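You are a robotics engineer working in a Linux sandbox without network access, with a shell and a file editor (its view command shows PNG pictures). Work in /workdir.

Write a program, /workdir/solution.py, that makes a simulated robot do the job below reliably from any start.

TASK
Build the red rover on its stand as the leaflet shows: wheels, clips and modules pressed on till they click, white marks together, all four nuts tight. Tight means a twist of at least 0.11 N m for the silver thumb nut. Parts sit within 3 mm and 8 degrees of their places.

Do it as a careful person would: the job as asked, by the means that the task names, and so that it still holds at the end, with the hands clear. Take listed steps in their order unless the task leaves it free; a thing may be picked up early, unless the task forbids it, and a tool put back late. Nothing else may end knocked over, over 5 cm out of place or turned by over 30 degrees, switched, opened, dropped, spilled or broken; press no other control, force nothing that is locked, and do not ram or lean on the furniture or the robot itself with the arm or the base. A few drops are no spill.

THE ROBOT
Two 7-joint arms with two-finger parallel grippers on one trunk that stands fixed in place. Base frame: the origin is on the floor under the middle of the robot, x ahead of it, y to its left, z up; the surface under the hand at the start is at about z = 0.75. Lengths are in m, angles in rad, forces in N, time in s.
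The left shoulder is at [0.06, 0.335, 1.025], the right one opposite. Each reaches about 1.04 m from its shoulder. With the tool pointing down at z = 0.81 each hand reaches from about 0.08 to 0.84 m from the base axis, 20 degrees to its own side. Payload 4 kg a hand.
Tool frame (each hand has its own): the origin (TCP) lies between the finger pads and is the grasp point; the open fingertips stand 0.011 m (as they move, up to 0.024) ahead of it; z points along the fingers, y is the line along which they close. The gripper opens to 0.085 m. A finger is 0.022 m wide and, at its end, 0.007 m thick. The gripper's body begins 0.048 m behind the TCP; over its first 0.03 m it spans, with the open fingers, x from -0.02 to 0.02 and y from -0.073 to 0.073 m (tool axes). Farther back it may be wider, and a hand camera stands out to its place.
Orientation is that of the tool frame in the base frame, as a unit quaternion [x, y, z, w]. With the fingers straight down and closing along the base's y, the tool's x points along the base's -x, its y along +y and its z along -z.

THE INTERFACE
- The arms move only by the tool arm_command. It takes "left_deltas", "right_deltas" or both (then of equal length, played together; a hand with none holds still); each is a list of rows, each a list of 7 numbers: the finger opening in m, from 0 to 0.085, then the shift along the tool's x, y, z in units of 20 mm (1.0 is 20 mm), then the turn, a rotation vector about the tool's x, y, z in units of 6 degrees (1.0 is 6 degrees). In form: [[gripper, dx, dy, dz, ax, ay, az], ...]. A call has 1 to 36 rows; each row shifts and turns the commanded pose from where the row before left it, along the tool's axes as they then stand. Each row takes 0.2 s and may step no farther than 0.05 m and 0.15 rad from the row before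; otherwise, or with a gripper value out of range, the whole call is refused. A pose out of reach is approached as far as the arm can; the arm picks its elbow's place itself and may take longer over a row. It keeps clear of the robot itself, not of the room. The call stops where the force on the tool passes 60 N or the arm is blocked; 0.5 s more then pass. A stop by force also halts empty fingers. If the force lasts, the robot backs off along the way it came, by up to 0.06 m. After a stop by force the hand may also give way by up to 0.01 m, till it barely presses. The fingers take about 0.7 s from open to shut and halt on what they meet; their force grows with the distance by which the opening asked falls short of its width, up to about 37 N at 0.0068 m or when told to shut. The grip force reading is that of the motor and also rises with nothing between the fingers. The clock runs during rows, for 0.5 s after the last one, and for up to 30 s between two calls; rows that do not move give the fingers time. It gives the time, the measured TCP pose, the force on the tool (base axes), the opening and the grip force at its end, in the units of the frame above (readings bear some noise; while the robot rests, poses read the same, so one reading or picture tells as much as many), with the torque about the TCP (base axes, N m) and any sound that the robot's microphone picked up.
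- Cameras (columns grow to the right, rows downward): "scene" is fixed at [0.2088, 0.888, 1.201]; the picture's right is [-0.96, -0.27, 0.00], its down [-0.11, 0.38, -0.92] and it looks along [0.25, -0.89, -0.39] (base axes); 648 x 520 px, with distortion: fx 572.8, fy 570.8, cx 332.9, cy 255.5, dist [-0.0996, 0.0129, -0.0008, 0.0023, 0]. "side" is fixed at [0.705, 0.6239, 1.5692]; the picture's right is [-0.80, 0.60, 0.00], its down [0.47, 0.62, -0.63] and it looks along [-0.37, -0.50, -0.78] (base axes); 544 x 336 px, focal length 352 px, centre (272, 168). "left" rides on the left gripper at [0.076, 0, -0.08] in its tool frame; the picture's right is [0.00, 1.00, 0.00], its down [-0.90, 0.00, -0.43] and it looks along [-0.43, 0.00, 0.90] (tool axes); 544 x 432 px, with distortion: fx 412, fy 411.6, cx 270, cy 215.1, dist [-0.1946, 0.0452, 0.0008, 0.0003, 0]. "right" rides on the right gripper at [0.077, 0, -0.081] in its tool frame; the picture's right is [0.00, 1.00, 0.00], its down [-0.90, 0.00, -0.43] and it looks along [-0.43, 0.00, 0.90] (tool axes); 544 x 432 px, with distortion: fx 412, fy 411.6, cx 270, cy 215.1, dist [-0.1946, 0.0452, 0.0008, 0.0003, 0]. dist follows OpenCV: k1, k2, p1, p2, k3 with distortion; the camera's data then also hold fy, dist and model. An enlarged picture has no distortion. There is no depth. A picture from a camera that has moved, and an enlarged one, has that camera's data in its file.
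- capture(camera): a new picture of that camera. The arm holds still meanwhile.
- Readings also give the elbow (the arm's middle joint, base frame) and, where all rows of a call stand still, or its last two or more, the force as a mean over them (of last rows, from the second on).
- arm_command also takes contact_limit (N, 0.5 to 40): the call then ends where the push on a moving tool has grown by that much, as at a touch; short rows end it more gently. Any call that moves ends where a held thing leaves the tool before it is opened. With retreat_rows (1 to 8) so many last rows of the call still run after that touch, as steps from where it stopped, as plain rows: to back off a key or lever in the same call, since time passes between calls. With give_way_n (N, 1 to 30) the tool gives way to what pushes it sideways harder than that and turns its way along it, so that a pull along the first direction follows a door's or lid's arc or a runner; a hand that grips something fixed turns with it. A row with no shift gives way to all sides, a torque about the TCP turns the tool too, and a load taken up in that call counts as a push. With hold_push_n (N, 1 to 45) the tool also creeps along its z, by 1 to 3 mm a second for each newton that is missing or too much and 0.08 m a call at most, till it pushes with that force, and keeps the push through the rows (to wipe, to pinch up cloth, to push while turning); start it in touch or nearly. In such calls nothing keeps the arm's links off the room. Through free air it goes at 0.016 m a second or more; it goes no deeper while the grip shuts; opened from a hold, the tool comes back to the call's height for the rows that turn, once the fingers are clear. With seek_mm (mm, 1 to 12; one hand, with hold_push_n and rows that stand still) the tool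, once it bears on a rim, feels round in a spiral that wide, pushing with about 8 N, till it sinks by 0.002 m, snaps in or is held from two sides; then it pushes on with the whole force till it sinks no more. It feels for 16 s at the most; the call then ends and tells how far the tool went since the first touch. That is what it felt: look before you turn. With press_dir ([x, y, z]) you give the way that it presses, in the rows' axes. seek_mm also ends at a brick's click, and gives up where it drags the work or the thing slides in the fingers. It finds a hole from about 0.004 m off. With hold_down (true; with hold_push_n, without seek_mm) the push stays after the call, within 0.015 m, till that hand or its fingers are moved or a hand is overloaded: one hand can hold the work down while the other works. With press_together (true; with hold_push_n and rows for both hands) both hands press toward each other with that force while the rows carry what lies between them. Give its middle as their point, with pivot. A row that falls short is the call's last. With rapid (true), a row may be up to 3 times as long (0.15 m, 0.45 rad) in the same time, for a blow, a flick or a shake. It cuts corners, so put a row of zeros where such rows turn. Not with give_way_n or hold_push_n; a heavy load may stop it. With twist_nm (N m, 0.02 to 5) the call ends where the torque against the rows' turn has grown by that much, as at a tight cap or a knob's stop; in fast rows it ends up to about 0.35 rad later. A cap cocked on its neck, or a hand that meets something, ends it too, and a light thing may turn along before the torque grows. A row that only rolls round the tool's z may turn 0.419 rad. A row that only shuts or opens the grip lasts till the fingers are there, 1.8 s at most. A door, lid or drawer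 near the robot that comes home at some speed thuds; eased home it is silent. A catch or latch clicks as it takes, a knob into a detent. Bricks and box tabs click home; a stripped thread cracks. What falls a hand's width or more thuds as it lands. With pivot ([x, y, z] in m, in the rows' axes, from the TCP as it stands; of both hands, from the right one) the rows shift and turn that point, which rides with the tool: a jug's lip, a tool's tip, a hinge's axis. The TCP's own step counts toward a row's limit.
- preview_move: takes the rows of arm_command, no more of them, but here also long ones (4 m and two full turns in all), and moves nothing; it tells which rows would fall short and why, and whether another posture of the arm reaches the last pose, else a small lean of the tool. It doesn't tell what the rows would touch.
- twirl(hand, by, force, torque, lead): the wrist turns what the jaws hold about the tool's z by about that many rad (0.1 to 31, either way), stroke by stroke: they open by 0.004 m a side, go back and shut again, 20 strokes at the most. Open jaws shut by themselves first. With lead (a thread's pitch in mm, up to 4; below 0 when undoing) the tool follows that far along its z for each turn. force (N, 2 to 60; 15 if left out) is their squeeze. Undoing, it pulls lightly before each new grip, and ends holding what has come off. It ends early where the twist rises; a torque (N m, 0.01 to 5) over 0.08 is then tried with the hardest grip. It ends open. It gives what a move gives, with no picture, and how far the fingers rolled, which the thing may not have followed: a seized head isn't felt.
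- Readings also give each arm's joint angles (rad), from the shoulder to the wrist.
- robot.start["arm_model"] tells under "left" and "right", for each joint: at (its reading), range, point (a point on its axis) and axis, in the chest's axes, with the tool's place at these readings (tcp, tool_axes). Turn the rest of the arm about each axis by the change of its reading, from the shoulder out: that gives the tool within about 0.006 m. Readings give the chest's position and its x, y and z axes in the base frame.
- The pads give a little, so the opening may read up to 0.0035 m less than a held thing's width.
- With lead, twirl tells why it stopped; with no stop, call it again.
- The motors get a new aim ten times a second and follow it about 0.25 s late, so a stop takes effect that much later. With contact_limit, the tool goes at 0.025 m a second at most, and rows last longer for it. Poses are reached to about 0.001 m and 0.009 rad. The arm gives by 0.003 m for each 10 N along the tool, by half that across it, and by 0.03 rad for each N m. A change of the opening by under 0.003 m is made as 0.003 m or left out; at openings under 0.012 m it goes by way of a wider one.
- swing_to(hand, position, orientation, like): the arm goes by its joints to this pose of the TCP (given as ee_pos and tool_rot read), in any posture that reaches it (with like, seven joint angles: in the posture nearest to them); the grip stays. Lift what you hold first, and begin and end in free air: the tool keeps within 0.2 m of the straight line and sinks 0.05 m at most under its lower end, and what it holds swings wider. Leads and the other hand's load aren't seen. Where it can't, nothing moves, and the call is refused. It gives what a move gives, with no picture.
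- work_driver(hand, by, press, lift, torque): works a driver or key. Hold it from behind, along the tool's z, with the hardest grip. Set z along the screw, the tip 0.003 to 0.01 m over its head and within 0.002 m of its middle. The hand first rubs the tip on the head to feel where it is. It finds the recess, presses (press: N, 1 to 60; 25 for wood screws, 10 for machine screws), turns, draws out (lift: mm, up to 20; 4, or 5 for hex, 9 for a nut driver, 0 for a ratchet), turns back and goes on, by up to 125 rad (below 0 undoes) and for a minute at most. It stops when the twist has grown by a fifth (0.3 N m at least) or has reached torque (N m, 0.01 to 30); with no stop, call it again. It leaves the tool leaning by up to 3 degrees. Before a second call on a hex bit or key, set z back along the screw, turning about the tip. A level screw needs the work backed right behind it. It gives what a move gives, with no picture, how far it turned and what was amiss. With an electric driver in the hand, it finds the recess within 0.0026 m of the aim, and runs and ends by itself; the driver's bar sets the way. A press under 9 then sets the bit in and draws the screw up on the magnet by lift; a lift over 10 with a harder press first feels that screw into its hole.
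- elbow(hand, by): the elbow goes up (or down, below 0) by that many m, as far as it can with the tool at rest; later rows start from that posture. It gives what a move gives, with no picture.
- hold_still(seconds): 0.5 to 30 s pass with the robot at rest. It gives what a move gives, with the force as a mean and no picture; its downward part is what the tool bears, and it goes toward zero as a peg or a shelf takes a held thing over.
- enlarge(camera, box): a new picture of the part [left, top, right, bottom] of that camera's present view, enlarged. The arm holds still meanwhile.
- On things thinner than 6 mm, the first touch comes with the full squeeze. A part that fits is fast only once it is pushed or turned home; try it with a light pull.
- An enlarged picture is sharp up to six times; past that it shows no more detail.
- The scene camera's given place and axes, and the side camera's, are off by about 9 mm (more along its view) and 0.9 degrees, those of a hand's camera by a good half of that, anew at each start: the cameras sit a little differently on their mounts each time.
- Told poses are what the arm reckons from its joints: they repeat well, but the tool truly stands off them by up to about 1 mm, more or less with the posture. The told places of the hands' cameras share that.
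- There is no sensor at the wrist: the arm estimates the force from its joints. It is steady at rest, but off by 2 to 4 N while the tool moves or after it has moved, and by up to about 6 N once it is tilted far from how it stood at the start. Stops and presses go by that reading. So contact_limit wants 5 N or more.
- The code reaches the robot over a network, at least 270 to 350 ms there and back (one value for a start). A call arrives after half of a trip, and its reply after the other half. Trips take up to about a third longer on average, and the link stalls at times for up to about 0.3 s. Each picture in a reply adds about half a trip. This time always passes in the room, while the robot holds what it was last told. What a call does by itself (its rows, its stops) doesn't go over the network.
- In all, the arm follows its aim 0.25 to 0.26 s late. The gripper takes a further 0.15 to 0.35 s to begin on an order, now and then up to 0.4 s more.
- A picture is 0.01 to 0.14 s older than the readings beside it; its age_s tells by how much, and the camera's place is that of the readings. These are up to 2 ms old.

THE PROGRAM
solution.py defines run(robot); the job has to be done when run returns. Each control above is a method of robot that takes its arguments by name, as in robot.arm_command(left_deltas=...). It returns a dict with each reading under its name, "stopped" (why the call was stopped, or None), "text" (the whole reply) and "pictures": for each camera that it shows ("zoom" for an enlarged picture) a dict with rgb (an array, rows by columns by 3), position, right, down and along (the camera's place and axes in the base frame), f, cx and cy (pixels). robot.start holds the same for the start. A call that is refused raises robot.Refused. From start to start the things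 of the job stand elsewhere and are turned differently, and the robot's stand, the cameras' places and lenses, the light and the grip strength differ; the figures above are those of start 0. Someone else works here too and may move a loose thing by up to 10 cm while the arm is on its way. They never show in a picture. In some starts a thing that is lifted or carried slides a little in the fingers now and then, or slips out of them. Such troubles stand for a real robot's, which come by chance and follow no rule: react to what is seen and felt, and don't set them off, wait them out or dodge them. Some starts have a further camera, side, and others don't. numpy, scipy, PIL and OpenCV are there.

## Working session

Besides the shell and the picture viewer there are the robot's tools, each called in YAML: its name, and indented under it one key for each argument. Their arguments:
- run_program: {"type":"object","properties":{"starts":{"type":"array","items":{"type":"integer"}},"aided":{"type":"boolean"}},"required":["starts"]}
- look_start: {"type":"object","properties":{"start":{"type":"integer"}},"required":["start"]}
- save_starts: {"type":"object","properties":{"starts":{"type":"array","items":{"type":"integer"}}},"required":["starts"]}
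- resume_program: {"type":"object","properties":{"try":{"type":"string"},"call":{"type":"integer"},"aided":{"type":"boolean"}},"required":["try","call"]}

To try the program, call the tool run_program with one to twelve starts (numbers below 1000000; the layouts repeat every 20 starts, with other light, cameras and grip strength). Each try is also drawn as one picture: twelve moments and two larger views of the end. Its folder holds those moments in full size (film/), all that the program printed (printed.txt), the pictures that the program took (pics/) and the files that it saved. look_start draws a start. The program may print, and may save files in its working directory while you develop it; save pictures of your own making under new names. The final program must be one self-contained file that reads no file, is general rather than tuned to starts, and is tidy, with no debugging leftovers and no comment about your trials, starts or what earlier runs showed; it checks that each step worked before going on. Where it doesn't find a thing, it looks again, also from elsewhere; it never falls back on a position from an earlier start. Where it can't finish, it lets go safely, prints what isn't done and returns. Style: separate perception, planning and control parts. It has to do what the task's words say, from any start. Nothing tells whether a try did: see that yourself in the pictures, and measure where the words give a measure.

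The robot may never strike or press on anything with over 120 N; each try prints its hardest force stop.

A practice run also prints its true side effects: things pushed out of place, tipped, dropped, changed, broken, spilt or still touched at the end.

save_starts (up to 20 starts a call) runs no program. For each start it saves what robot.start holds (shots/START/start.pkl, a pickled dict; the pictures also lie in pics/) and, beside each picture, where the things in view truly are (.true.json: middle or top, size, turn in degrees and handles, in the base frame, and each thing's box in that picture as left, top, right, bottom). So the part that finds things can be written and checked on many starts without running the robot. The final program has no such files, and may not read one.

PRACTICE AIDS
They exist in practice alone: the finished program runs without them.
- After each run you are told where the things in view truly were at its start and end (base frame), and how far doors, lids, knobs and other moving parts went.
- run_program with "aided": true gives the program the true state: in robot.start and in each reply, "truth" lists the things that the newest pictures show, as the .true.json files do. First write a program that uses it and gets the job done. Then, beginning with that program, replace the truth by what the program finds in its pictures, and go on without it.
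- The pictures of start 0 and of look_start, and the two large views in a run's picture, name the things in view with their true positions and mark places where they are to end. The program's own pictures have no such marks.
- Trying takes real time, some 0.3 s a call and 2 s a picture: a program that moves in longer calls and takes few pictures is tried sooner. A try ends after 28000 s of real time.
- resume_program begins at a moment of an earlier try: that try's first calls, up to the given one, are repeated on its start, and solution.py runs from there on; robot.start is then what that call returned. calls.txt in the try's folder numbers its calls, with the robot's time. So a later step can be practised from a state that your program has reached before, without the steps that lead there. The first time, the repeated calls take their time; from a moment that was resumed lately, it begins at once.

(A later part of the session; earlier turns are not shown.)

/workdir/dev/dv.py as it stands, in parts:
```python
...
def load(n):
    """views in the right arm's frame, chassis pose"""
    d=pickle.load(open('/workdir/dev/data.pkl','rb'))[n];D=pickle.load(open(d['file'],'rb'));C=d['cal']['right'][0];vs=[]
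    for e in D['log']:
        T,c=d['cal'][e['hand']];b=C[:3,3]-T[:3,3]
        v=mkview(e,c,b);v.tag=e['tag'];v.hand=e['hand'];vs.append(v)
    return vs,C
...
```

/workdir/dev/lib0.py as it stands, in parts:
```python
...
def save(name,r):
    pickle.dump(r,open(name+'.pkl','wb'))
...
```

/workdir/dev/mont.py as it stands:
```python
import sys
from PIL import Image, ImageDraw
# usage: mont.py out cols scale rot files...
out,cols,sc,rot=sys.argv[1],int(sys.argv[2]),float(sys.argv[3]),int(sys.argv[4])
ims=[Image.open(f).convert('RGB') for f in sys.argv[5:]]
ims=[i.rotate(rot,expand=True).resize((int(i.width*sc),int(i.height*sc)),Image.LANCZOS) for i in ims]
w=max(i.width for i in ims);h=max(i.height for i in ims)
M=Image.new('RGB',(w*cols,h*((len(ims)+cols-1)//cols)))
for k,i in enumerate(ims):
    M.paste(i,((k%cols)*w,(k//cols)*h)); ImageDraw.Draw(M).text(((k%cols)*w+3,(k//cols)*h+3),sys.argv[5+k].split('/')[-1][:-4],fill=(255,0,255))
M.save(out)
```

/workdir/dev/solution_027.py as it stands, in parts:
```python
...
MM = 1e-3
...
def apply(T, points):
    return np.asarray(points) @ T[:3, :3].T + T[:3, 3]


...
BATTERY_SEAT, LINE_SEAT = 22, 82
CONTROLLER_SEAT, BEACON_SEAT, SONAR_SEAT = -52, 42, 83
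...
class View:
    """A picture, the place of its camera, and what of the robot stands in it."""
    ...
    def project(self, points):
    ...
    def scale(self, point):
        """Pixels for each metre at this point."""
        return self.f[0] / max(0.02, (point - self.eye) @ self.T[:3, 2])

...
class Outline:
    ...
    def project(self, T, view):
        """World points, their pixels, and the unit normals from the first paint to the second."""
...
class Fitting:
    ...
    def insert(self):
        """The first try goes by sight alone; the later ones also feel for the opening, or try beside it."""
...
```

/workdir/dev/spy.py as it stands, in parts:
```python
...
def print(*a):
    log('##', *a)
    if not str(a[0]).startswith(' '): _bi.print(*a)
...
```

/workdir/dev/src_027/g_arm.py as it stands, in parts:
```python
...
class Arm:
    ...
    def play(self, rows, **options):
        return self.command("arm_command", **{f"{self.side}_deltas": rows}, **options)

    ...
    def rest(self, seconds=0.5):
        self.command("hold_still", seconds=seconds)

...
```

View /workdir/view/a.png

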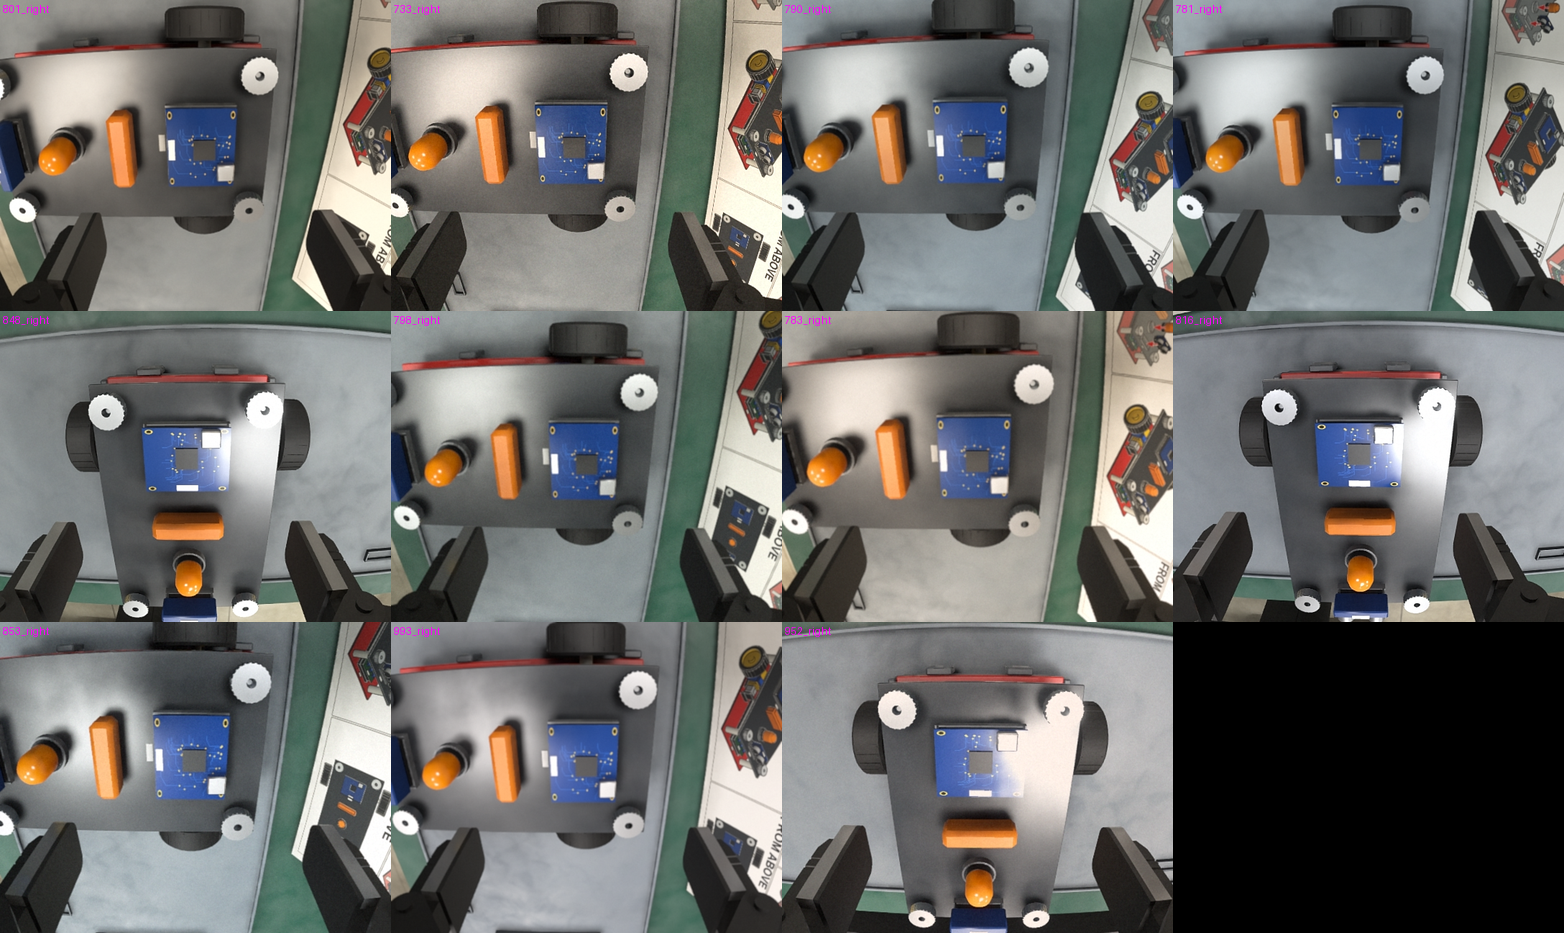

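```bash
cd /workdir && python3 - <<'EOF'
import glob,os,subprocess,numpy as np
from PIL import Image,ImageDraw
import cv2
def pics(n):
    f=[f for f in glob.glob(f'runs/027_start{n}/pics/*.png') if not os.path.basename(f).startswith('000')]
    return sorted(f,key=lambda p:int(os.path.basename(p).split('_')[0]))
ns=(120,121,122,123,125,131,132,134,135,136,137)
M=Image.new('RGB',(1600,3*330))
for k,n in enumerate(ns):
    im=Image.open(sorted(glob.glob(f'runs/027_start{n}/film/*.png'))[-1]).convert('RGB');a=np.array(im).astype(int)
    red=((a[...,0]>150)&(a[...,1]<95)&(a[...,2]<95)).astype(np.float32);g=cv2.GaussianBlur(red,(0,0),14);y,x=np.unravel_index(g.argmax(),g.shape)
    c=im.crop((x-75,y-75,x+85,y+57)).resize((400,330),Image.LANCZOS);ImageDraw.Draw(c).text((3,3),str(n),fill=(255,0,255));M.paste(c,(k%4*400,k//4*330))
M.save('view/a.png');print(im.size)
EOF
grep -n "twirl" runs/027_start137/calls.txt | tr '\n' ';'; ls runs/027_start137/pics | grep png | sort -n | tail -42 | tr '\n' ' '
```

```text
(640, 400)
532:532 1334.3 s twirl;534:534 1407.4 s twirl;536:536 1447.7 s twirl;559:559 1536.0 s twirl;561:561 1551.8 s twirl;592:592 1677.8 s twirl;594:594 1751.3 s twirl;596:596 1801.4 s twirl;627:627 1920.8 s twirl;629:629 1994.3 s twirl;631:631 2044.5 s twirl;645:645 2077.3 s twirl;647:647 2081.2 s twirl;669:669 2143.6 s twirl;671:671 2156.6 s twirl;793:793 2582.8 s twirl;795:795 2655.4 s twirl;797:797 2694.9 s twirl;745_right.png 748_right.png 752_right.png 755_right.png 760_right.png 763_right.png 766_right.png 769_right.png 775_right.png 780_right.png 783_right.png 786_right.png 789_right.png 792_right.png 795_right.png 798_right.png 803_left.png 806_left.png 809_left.png 812_left.png 816_left.png 819_left.png 822_left.png 825_left.png 828_left.png 831_left.png 834_left.png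 848_left.png 851_left.png 869_left.png 874_right.png 883_right.png 886_right.png 894_right.png 898_right.png 912_right.png 915_right.png 929_right.png 932_right.png 940_right.png 943_right.png 952_right.png 
```

View /workdir/view/a.png

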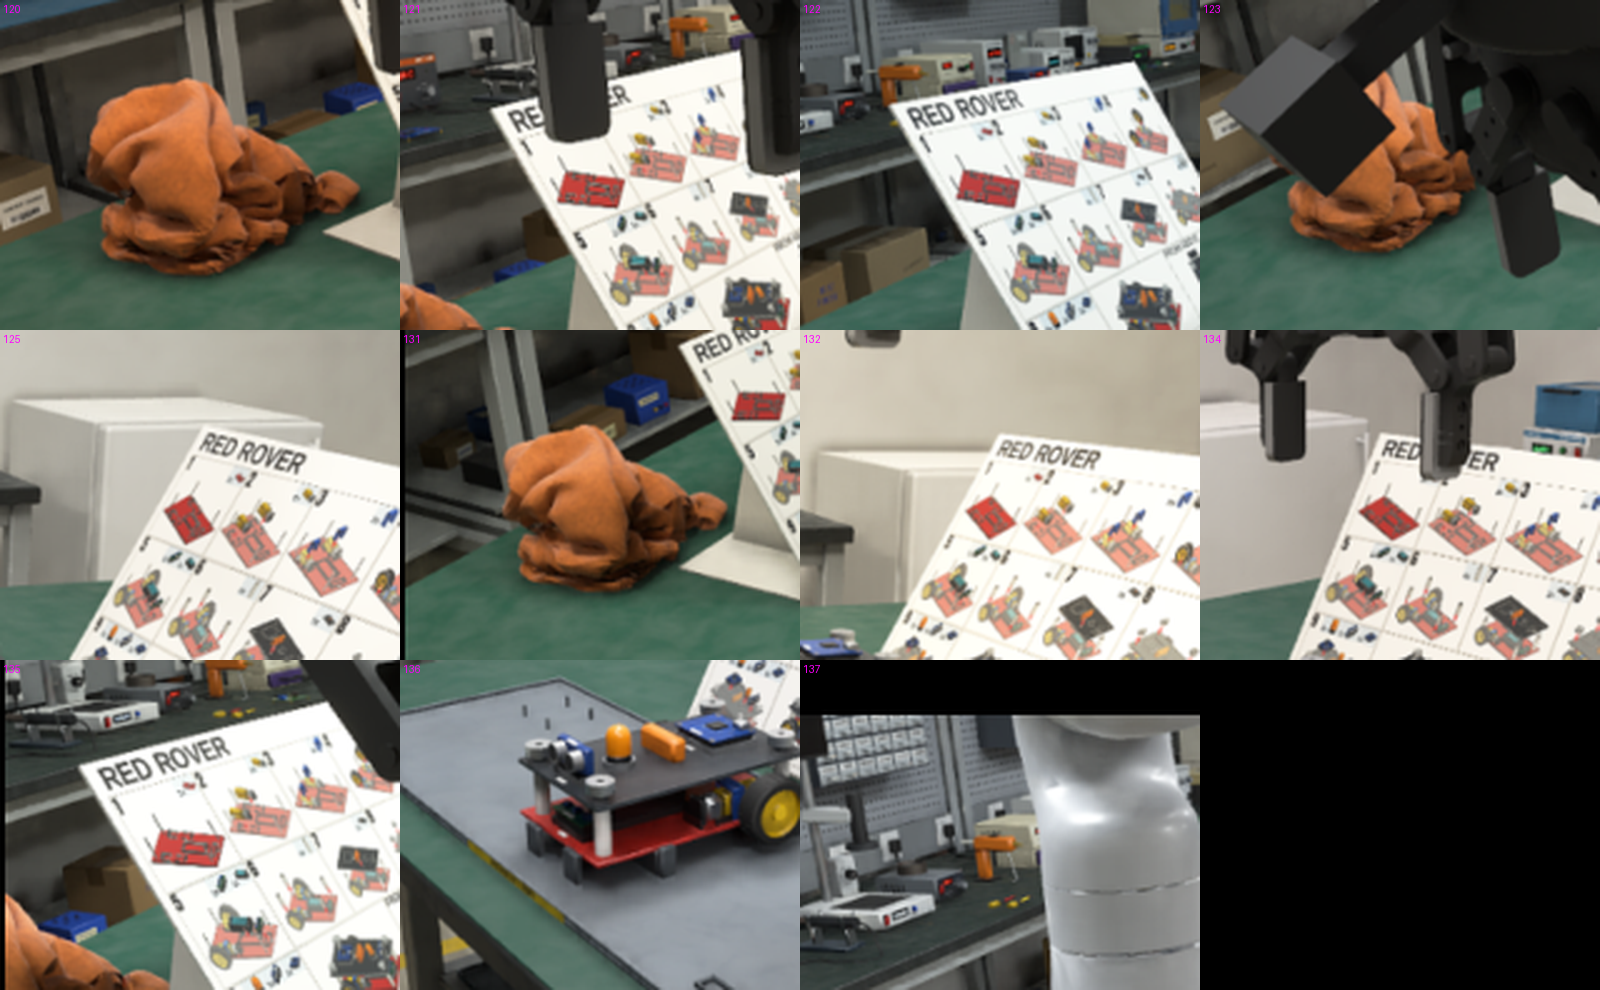

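```bash
cd /workdir && export OMP_NUM_THREADS=1 && cat runs/027_start124/pics/353_right.json; echo; sed -n '/^def leaflet_steps/,$p' src/b_models.py; sed -n '/^class Seat/,/^def leaflet/p' src/b_models.py | head -40;  sed -n '/^class View/,/def scale/p' src/c_vision.py
```

```text
{"position": [0.4615, -0.1959, 0.8095], "right": [-1.0, 0.0081, -0.0014], "down": [0.0015, 0.3411, 0.9401], "along": [0.0081, 0.94, -0.3411], "f": 412.0, "cx": 270.0, "cy": 215.1, "fy": 411.6, "dist": [-0.1946, 0.0452, 0.0008, 0.0003, 0], "model": "radial", "age_s": 0.115}
def leaflet_steps():
    """The seats that each step of the leaflet fills."""
    sides = [(np.array([1, side, 1]), rot(-side * 90 * DEG * X)) for side in (-1, 1)]
    level = SPACER_LENGTH + DECK_THICKNESS
    motors = [Seat(MOTOR, MOTOR_SEAT * mirror, 8.6, LAID, outward) for mirror, outward in sides]
    deck = Seat(DECK, (0, 0, level), STUD_HEIGHT - SPACER_LENGTH, LAID)
    return [motors,
            [Seat(CLIP, CLIP_SEAT * mirror, 22.4, PRESSED, beside=[X]) for mirror, _ in sides],
            [Seat(WHEEL, AXLE * mirror, 10, PRESSED, outward, -outward[:, 2], motor, beside=[Z, X])
             for (mirror, outward), motor in zip(sides, motors)],
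            [Seat(LINE_SENSOR, (LINE_SEAT, 0, 0), 6, PRESSED), Seat(BATTERY, (BATTERY_SEAT, 0, 0), 7, LAID)],
            [Seat(SPACER, (*at, 0), STUD_HEIGHT, LAID) for at in STUDS],
            [deck],
            [Seat(NUT, (*at, level), STUD_HEIGHT - level, SCREWED) for at in STUDS],
            *([Seat(kind, (x, 0, level), 6, PRESSED, on=deck)]
              for kind, x in ((BEACON, BEACON_SEAT), (SONAR, SONAR_SEAT), (CONTROLLER, CONTROLLER_SEAT)))]
class Seat:
    """A part's place on the chassis: it goes in `depth` mm along `way`, into the part in seat `on`, if any.

    A seat is `steadied` where a push on it would shift the stand or tip the chassis over the stand's front.
    Where feeling round for the opening would lever a motor out, it is tried along the axes `beside` instead.
    """

    def __init__(self, kind, at, depth, fixing, rotation=None, way=-Z, on=None, beside=()):
        self.kind, self.fixing, self.way, self.on, self.beside = kind, fixing, way, on, beside
        self.T, self.depth = pose(np.array(at) * MM, rotation), depth * MM
        self.sideways = way[2] > -0.5
        self.steadied = self.sideways or at[0] > STAND_FRONT


def leaflet_steps():
class View:
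    """A picture, the place of its camera, and what of the robot stands in it."""

    def __init__(self, picture, position=None, correction=None, blockers=()):
        u, _, vt = np.linalg.svd(np.c_[picture["right"], picture["down"], picture["along"]])
        self.told = pose(picture["position"] if position is None else position, u @ vt)
        self.T = self.told if correction is None else self.told @ correction
        self.f = np.array([picture["f"], picture.get("fy", picture["f"])], float)
        self.centre = np.array([picture["cx"], picture["cy"]], float)
        self.dist = np.array(picture["dist"], float) if "dist" in picture else None
        self.rgb = np.ascontiguousarray(picture["rgb"][..., :3])
        self.size = np.array(self.rgb.shape[1::-1])
        self.blockers = list(blockers)

    def with_pixels(self, rgb):
        """A view from the same place that shows this picture of any size."""
        other = View.__new__(View)
        other.told, other.T, other.dist, other.blockers = self.told, self.T, self.dist, self.blockers
        other.rgb, other.size = rgb, np.array(rgb.shape[1::-1])
        other.f, other.centre = self.f * other.size / self.size, (self.centre + 0.5) * other.size / self.size - 0.5
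        return other

    def half(self):
        """The same view with half as many pixels."""
        size = np.round(self.size / math.sqrt(2)).astype(int)
        return self.with_pixels(cv2.resize(self.rgb, tuple(size), interpolation=cv2.INTER_AREA))

    def coarse(self, point, pixel):
        """The view reduced till a pixel covers about that length at this point."""
        return self if self.scale(point) * pixel < 1.2 or self.size[1] < 70 else self.half.coarse(point, pixel)

    @property
    def eye(self):
        return self.T[:3, 3]

    def project(self, points):
        local = (np.asarray(points) - self.eye) @ self.T[:3, :3]
        p = local[..., :2] / np.maximum(local[..., 2:], 0.01)
        if self.dist is not None:
            k1, k2, p1, p2, k3 = self.dist
            r2 = np.minimum((p * p).sum(-1, keepdims=True), 4)
            p = (p * (1 + r2 * (k1 + r2 * (k2 + r2 * k3))) + 2 * p * (p @ [p2, p1])[..., None] + r2 * [p2, p1])
        return p * self.f + self.centre

    def scale(self, point):
```

```bash
cd /workdir && export OMP_NUM_THREADS=1 && cat > dev/chk.py <<'EOF'
"""chk.py run_prefix starts...: the program's own last close pictures of the line sensor and the sonar in their seats -> view/a.png"""
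import sys,glob,os,json,pickle;sys.path.insert(0,'/workdir/dev')
import importlib.util
spec=importlib.util.spec_from_file_location('S','/workdir/dev/solution_027.py');S=importlib.util.module_from_spec(spec);spec.loader.exec_module(S)
globals().update(vars(S))
from PIL import Image,ImageDraw
def views(run):
    fs=[f for f in glob.glob(f'/workdir/runs/{run}/pics/*.png') if not os.path.basename(f).startswith('000')]
    for f in sorted(fs,key=lambda p:int(os.path.basename(p).split('_')[0])):
        j=json.load(open(f[:-3]+'json'));j['rgb']=np.array(Image.open(f).convert('RGB'));v=View(j);v.name=os.path.basename(f)[:-4];yield v
def crop(v,p,r,size=260):
    u,w=v.project(p);h=r*v.scale(p);return Image.fromarray(v.rgb).crop((int(u-h),int(w-h),int(u+h),int(w+h))).resize((size,size),Image.LANCZOS)
def chassis(n): n%=20;return pickle.load(open(f'/workdir/dev/seen{n+20 if n in(1,2,3) else n}.pkl','rb'))[-1]
if sys.argv[0].endswith('chk.py'):
    ns=list(map(int,sys.argv[2:]));M=Image.new('RGB',(6*260,260*((2*len(ns)+5)//6)));k=0
    for n in ns:
        V=list(views(f'{sys.argv[1]}_start{n}'));C=chassis(n)
        def inside(v,p): u=v.project(p);return (u>30).all() and (u<v.size-30).all() and np.linalg.norm(v.eye-p)<.26 and (p-v.eye)@v.T[:3,2]>0
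        p=apply(C,np.array([LINE_SEAT,0,14])*MM)
        def green(v): a=np.array(crop(v,p,.012,32)).astype(int);return ((a[...,1]>a[...,0]+25)&(a[...,1]>a[...,2]+5)).mean()
        q=apply(C,np.array([SONAR_SEAT,0,62])*MM)
        for pt,c in ((p,[v for v in V if inside(v,p) and green(v)>.08]),(q,[v for v in V if inside(v,q)])):
            if c: im=crop(c[-1],pt,.04);ImageDraw.Draw(im).text((3,3),f'{n} {c[-1].name}',fill=(255,0,255));M.paste(im,(k%6*260,k//6*260))
            k+=1
    M.save('/workdir/view/a.png')
EOF
python3 dev/chk.py 027 120 121 122 123 125 131 132 134 135 136 137
```

```text
(no output)
```

View /workdir/view/a.png

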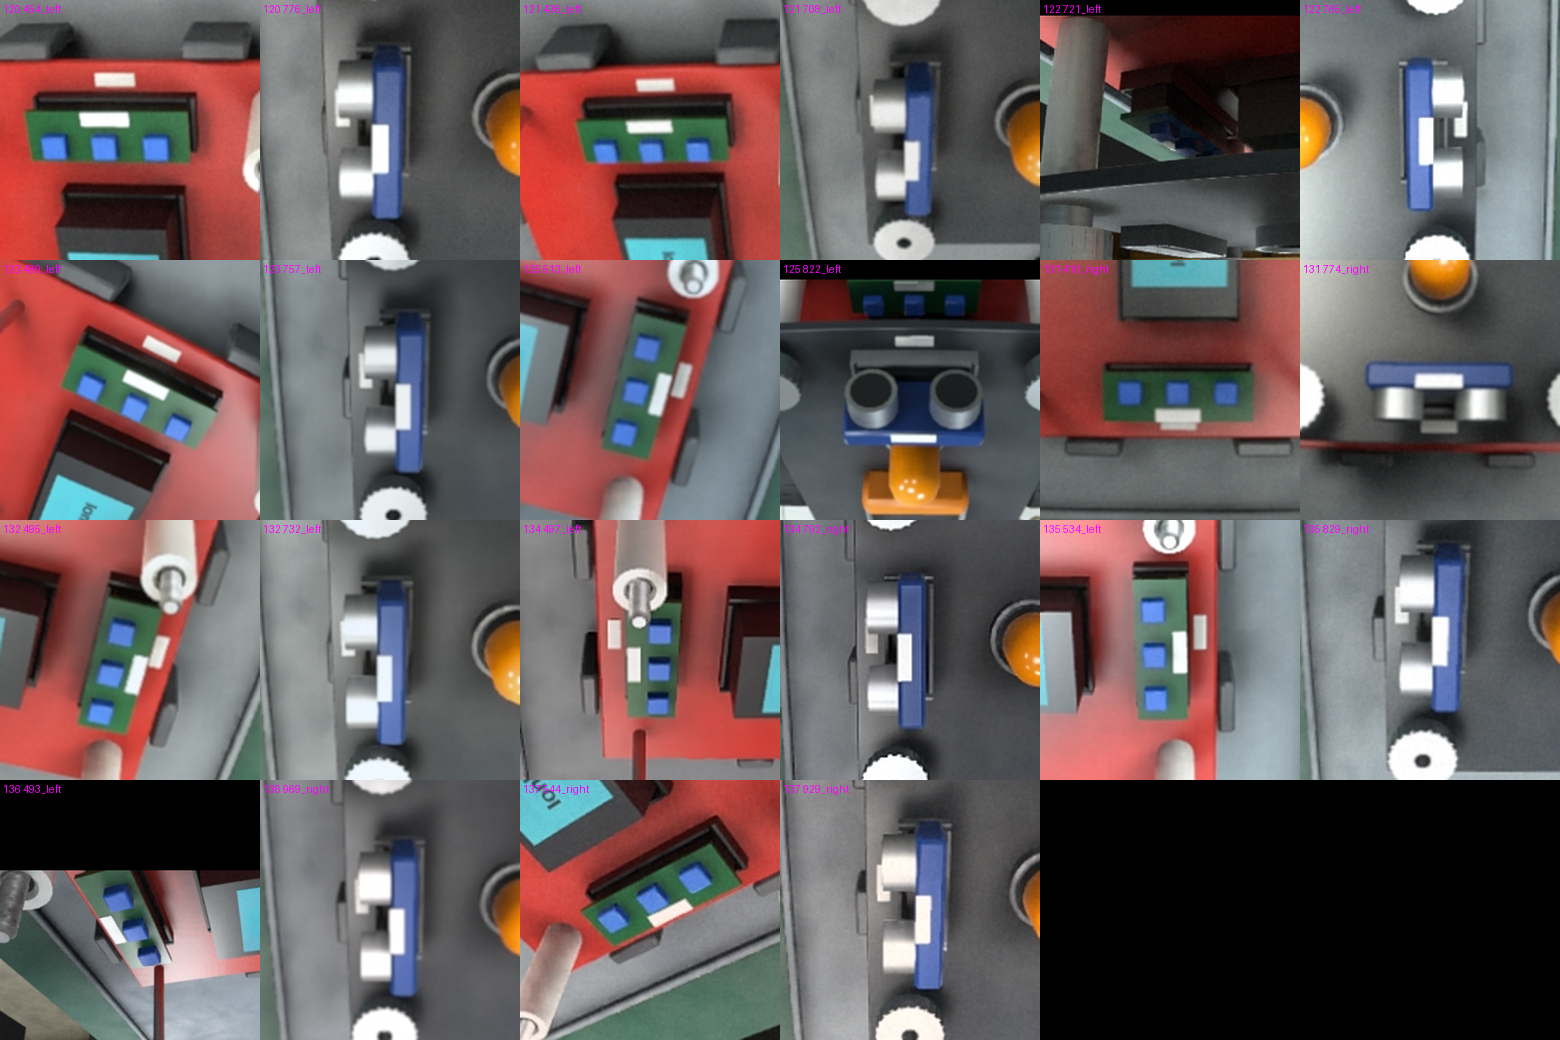

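```bash
cd /workdir && export OMP_NUM_THREADS=1 && sed -n '540,570p;636,680p' runs/027_start137/calls.txt | sed 's/arm_command/cmd/;s/hold_still/still/' | tr '\n' ';'; python3 - <<'EOF'
import sys;sys.path.insert(0,'/workdir/dev')
from chk import *
run='027_start137'
caps=[(int(l.split()[0]),float(l.split()[1])) for l in open(f'runs/{run}/calls.txt') if 'capture' in l]
V=list(views(run));sel=[(v,c) for v,c in zip(V,caps) if 535<c[0]<700]
print();print([(v.name,c[0]) for v,c in sel])
import subprocess
subprocess.run(['python3','dev/mont.py','view/a.png','5','0.58','0',*[f'runs/{run}/pics/{v.name}.png' for v,c in sel if not 575<c[0]<630][:20]])
EOF
```

```text
540 1458.2 s swing_to;541 1459.6 s still;542 1459.8 s capture;543 1473.5 s swing_to;544 1474.8 s still;545 1475.1 s capture;546 1479.6 s swing_to;547 1480.9 s still;548 1481.3 s capture;549 1487.9 s swing_to;550 1497.3 s swing_to;551 1498.7 s still;552 1498.9 s capture;553 1501.2 s cmd;554 1502.2 s cmd;555 1505.0 s cmd;556 1506.6 s cmd;557 1508.0 s cmd;558 1509.0 s cmd;559 1536.0 s twirl;560 1537.0 s cmd;561 1551.8 s twirl;562 1553.2 s cmd;563 1554.7 s cmd;564 1556.5 s cmd;565 1566.9 s swing_to;566 1568.3 s still;567 1568.6 s capture;568 1574.3 s swing_to;569 1575.6 s still;570 1575.9 s capture;636 2053.4 s swing_to;637 2054.8 s still;638 2055.1 s capture;639 2057.3 s cmd;640 2058.4 s cmd;641 2061.3 s cmd;642 2062.9 s cmd;643 2064.3 s cmd;644 2065.4 s cmd;645 2077.3 s twirl;646 2078.3 s cmd;647 2081.2 s twirl;648 2082.8 s cmd;649 2084.1 s cmd;650 2085.9 s cmd;651 2100.8 s swing_to;652 2102.1 s still;653 2102.4 s capture;654 2108.1 s swing_to;655 2109.4 s still;656 2109.8 s capture;657 2115.5 s swing_to;658 2116.8 s still;659 2117.1 s capture;660 2120.4 s swing_to;661 2121.7 s still;662 2122.0 s capture;663 2124.0 s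 cmd;664 2125.0 s cmd;665 2127.8 s cmd;666 2129.2 s cmd;667 2130.6 s cmd;668 2131.6 s cmd;669 2143.6 s twirl;670 2144.6 s cmd;671 2156.6 s twirl;672 2158.0 s cmd;673 2159.8 s cmd;674 2161.1 s still;675 2161.4 s capture;676 2172.2 s swing_to;677 2173.4 s still;678 2173.8 s capture;679 2179.4 s swing_to;680 2180.8 s still;
[('599_left', 542), ('602_left', 545), ('605_left', 548), ('610_right', 552), ('626_right', 567), ('629_right', 570), ('632_right', 573), ('635_right', 576), ('643_right', 584), ('646_right', 587), ('661_right', 600), ('664_right', 603), ('677_right', 616), ('680_right', 619), ('698_right', 635), ('701_right', 638), ('716_right', 653), ('719_right', 656), ('722_right', 659), ('725_right', 662), ('739_right', 675), ('742_right', 678), ('745_right', 681), ('748_right', 684), ('752_right', 688), ('755_right', 691), ('760_right', 696), ('763_right', 699)]
```

View /workdir/view/a.png

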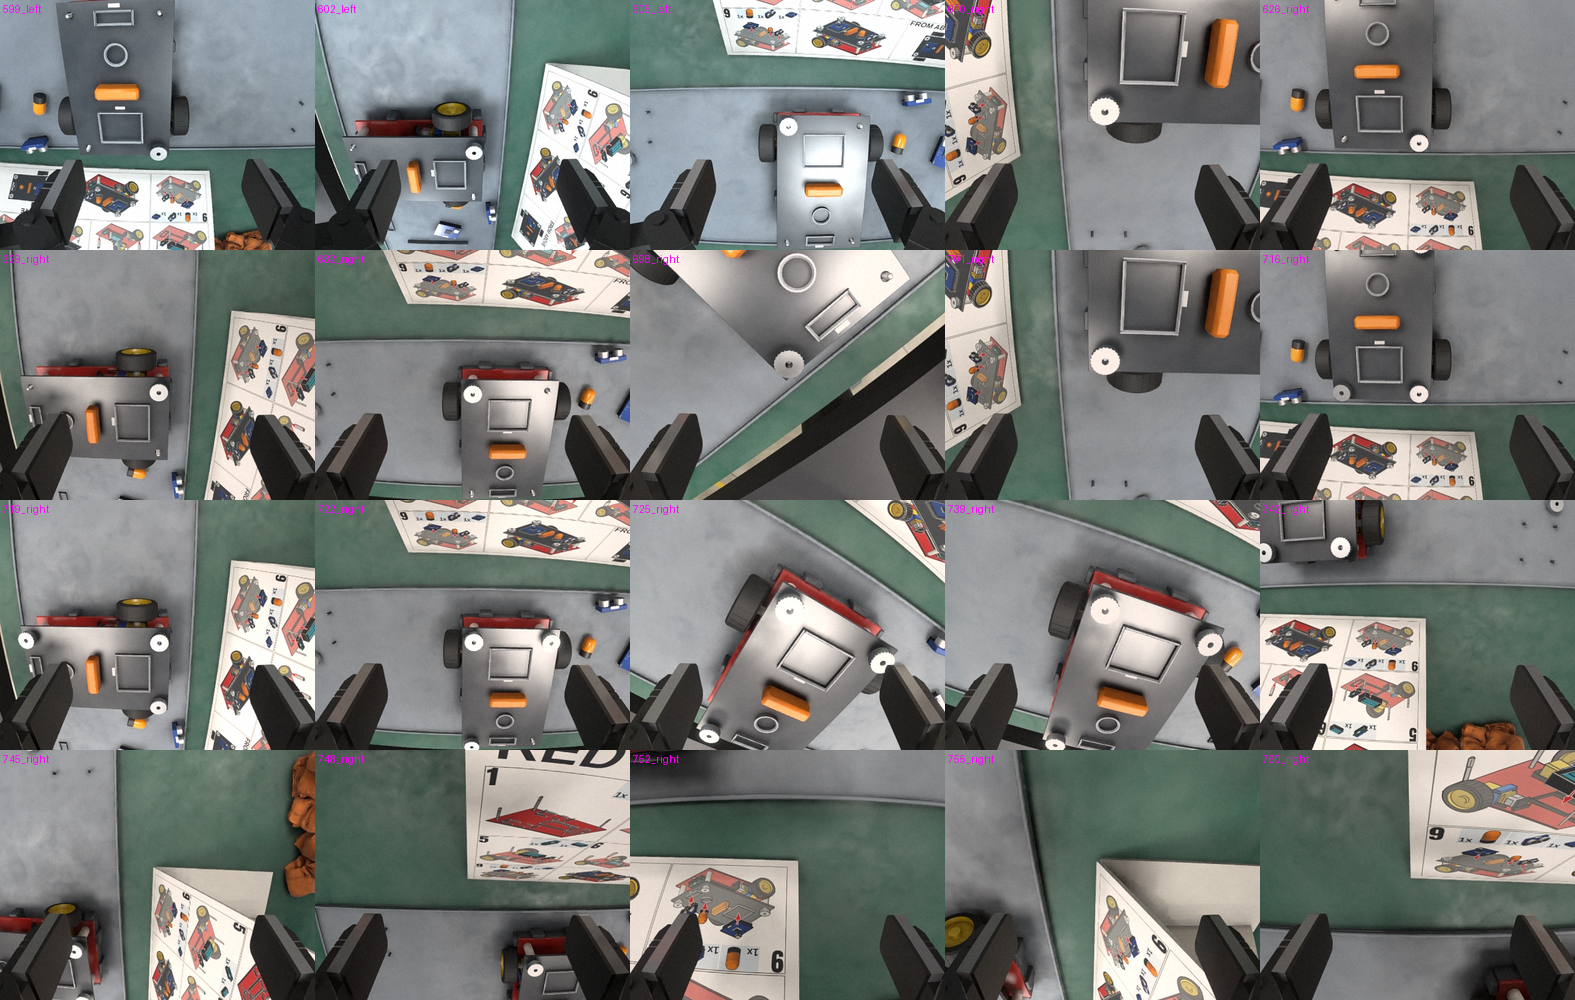

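```bash
cd /workdir && sed -n '/^def sight(/,$p' src/d_search.py; sed -n '/^def fit_pose/,/^def face_points/p' src/c_vision.py | head -90; sed -n '/^def wheel_pieces/,/^def /p' src/b_models.py; grep -n "^AXLE\|^MOTOR_SEAT\|^CLIP_SEAT\|^WHEEL\|^MOTOR" -A1 src/b_models.py
```

```text
def sight(kind, T, view, bench, others):
    """Fit a part that should lie at T, or else the other way round, to a close picture: (support, pose)."""
    def fitted(start):
        flat = bench.lies_level(kind, start)
        prior = spread(1.5 * MM, 0.06) if flat is None else spread([3 * MM, 3 * MM, 0.5 * MM], [0.003, 0.003, 0.1])
        found = fit_pose(kind.solid, start if flat is None else flat, [view], prior, 3 * MM, others)
        return support(kind.solid, found, view, others)[0], found

    score, found = fitted(T)
    rivals = [found, *beside(T), *([found @ turn(math.pi * Z)] if kind.fold == 1 and found[2, 2] > 0.9 else [])]
    rival, elsewhere = best_of(map(fitted, rivals))
    return (rival, elsewhere) if rival > score + 0.02 else (score, found)


def sight_held(kind, T, view, tool, width):
    """Fit a part in the fingers, between which it can only slide and turn: (support, pose).

    It is taken to have stayed at T unless the picture says otherwise, the more clearly
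    the more it has turned or gone sideways rather than sunk.
    """
    pads = [(fingers(round(width / MM) - 2), tool)]

    def edge_length(where):
        return outline_of(kind.shaded, where, view, pads, most=4000).weights.sum() + 1

    def moved(where):
        return apply(where, kind.solid.middle) - apply(T, kind.solid.middle)

    def fitted(start, slide, sink, angle, reach):
        prior = spread([1, 0.4 * MM, 1], [0.012, angle, 0.012], tool[:3, :3]) + spread([slide, slide, sink], 1)
        found = fit_pose(kind.shaded, start, [view], prior, reach, pads)
        return support(kind.shaded, found, view, pads)[0] * min(1, 1.1 * edge_length(found) / edge_length(T)), found

    def doubt(where):
        return (0.04 + 0.1 * ramp(np.linalg.norm(moved(where)[:2]), MM, 3 * MM)
                + 0.1 * ramp(gap_between(T, where)[1], 0.05, 0.3))

    score, steady = fitted(T, 0.6 * MM, 0.6 * MM, 0.03, 2 * MM)
    if score > SURE and np.linalg.norm(moved(steady)) < MM:
        return score, steady
    slides = [shifted(T, -drop * Z) for drop in np.arange(0, 13, 3) * MM]
    turns = [pose(tool[:3, 3], rot(angle * DEG * tool[:3, 1])) @ pose(-tool[:3, 3]) for angle in (0, -10, 10, -22, 22)]
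    fits = [fitted(slid, 0.5 * MM, 2 * MM, 0.03, 2.5 * MM) for slid in slides]
    fits += [fitted(turned @ slid, 2 * MM, 2 * MM, 0.1, 2.5 * MM) for slid in slides for turned in turns]
    return best_of([(score, steady)] + [(rival - doubt(found), found) for rival, found in fits if rival > BELIEVED])


def seen_in_seat(seat, views, bench, others, raised=0.0):
    """Fit a part to the views in its seat, or so far out of it: (support, pose)."""
    start = shifted(bench.place_of(seat), -raised * bench.chassis[:3, :3] @ seat.way)
    T = fit_pose(seat.kind.solid, start, views, spread(MM, 0.02), 2.5 * MM, others)
    return joint_support(seat.kind.shaded, T, views, others), T


def slide_of(solid, T, views, others):
    """The level motion by which a solid has left T, if the views clearly show one."""
    fitted, prior = T, spread([0.005, 0.005, 0.8 * MM], [0.002, 0.002, 0.006])
    for reach in (7 * MM, 2 * MM):
        fitted = fit_pose(solid, fitted, views, prior, reach, others, most=600)
    motion = pose(fitted[:3, 3] * (1, 1, 0), rot(wrap(heading(fitted) - heading(T)) * Z)) @ pose(T[:3, 3] * (-1, -1, 0))
    slid = np.linalg.norm(apply(motion @ T, solid.vertices) - apply(T, solid.vertices), axis=1).max()
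    clear = joint_support(solid, fitted, views, others) > max(BELIEVED, joint_support(solid, T, views, others) + 0.08)
    return motion if clear and slid > 2 * MM else np.eye(4)


def tray_motion(views, bench):
    solid, T = bench.top()
    return slide_of(solid, T, views, [(other, where) for other, where in bench.things() if other is not solid])


def seen_seat(seat, goal, view, bench, in_hand):
    """The goal of a part, shifted to where this picture shows its seat to be."""
    def all_but(T):
        return [(solid, where) for solid, where in bench.things() if where is not T or solid in TRAY] + in_hand

    nominal = bench.nearest_place(seat, goal)
    motion = goal @ inv(nominal)
    solid, T = bench.top()
    motion = slide_of(solid, motion @ T, [view], all_but(T)) @ motion
    base = bench.filling(seat.on) if seat.on else None
    solid, T = (base.kind.solid, base.T) if base else (CHASSIS, bench.chassis)
    return fit_pose(solid, motion @ T, [view], spread(0.8 * MM, 0.003), 2 * MM, all_but(T), most=600) @ inv(T) @ nominal
def fit_pose(solid, T, views, prior, reach, others=(), expected=None, most=400):
    """Refine a pose, first seeking edges `reach` metres off; `prior` holds it near the expected one."""
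    expected = T if expected is None else expected
    widest = max(view.scale(apply(T, solid.middle)) for view in views) * reach
    rounds = max(0, math.ceil(math.log(max(widest, 2) / 2, 1.4))) + 3
    doubts = [range_doubt(view, apply(T, solid.middle)) for view in views]
    outlines = None
    for index in range(rounds):
        if index % 3 == 0:
            outlines = [outline_of(solid, T, view, others, most) for view in views]
        H, g = prior.copy(), prior @ twist_between(T, expected)
        for view, outline, doubt in zip(views, outlines, doubts):
            pixels = view.scale(apply(T, solid.middle)) * reach / 1.4 ** index
            dH, dg = edge_equations(view, outline, T, int(np.clip(round(pixels), 2, 40)))
            softened = np.linalg.inv(np.eye(6) + dH @ doubt)
            H, g = H + softened @ dH, g + softened @ dg
        T = nudged(T, np.linalg.solve(H, g))
    return T


def face_points(solid, T, view, others=(), across=12):
def wheel_pieces():
    return [lathe([(26, 0), (28.1, 2.4), (28.1, 19.6), (26, 22)], BLACK, sides=32),
            disc(20, (-0.02, 22.02), YELLOW, sides=32)]


def battery_pieces():
65:MOTOR_SEAT, CLIP_SEAT, AXLE = (-33.5, 46, 11.2), (-36, 46, 0), (-55, 66, 11.2)
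66-BATTERY_SEAT, LINE_SEAT = 22, 82
--
254:MOTOR = Kind("motor", motor_pieces(), YELLOW, 1, [Z],
255-             [(0, (-32.5, 32.5), (-9.5, 9.5), (-8, 8)), (1, (-30, 9), (-11.2, 11.2), (-7.5, 7.5)),
--
260:WHEEL = Kind("wheel", wheel_pieces(), YELLOW, 0, [Z],
261-             [(1, (-1, 1), (-28.1, 28.1), (2, 20)), (2, (-25, 25), (-8, 8), (0, 22))])
```

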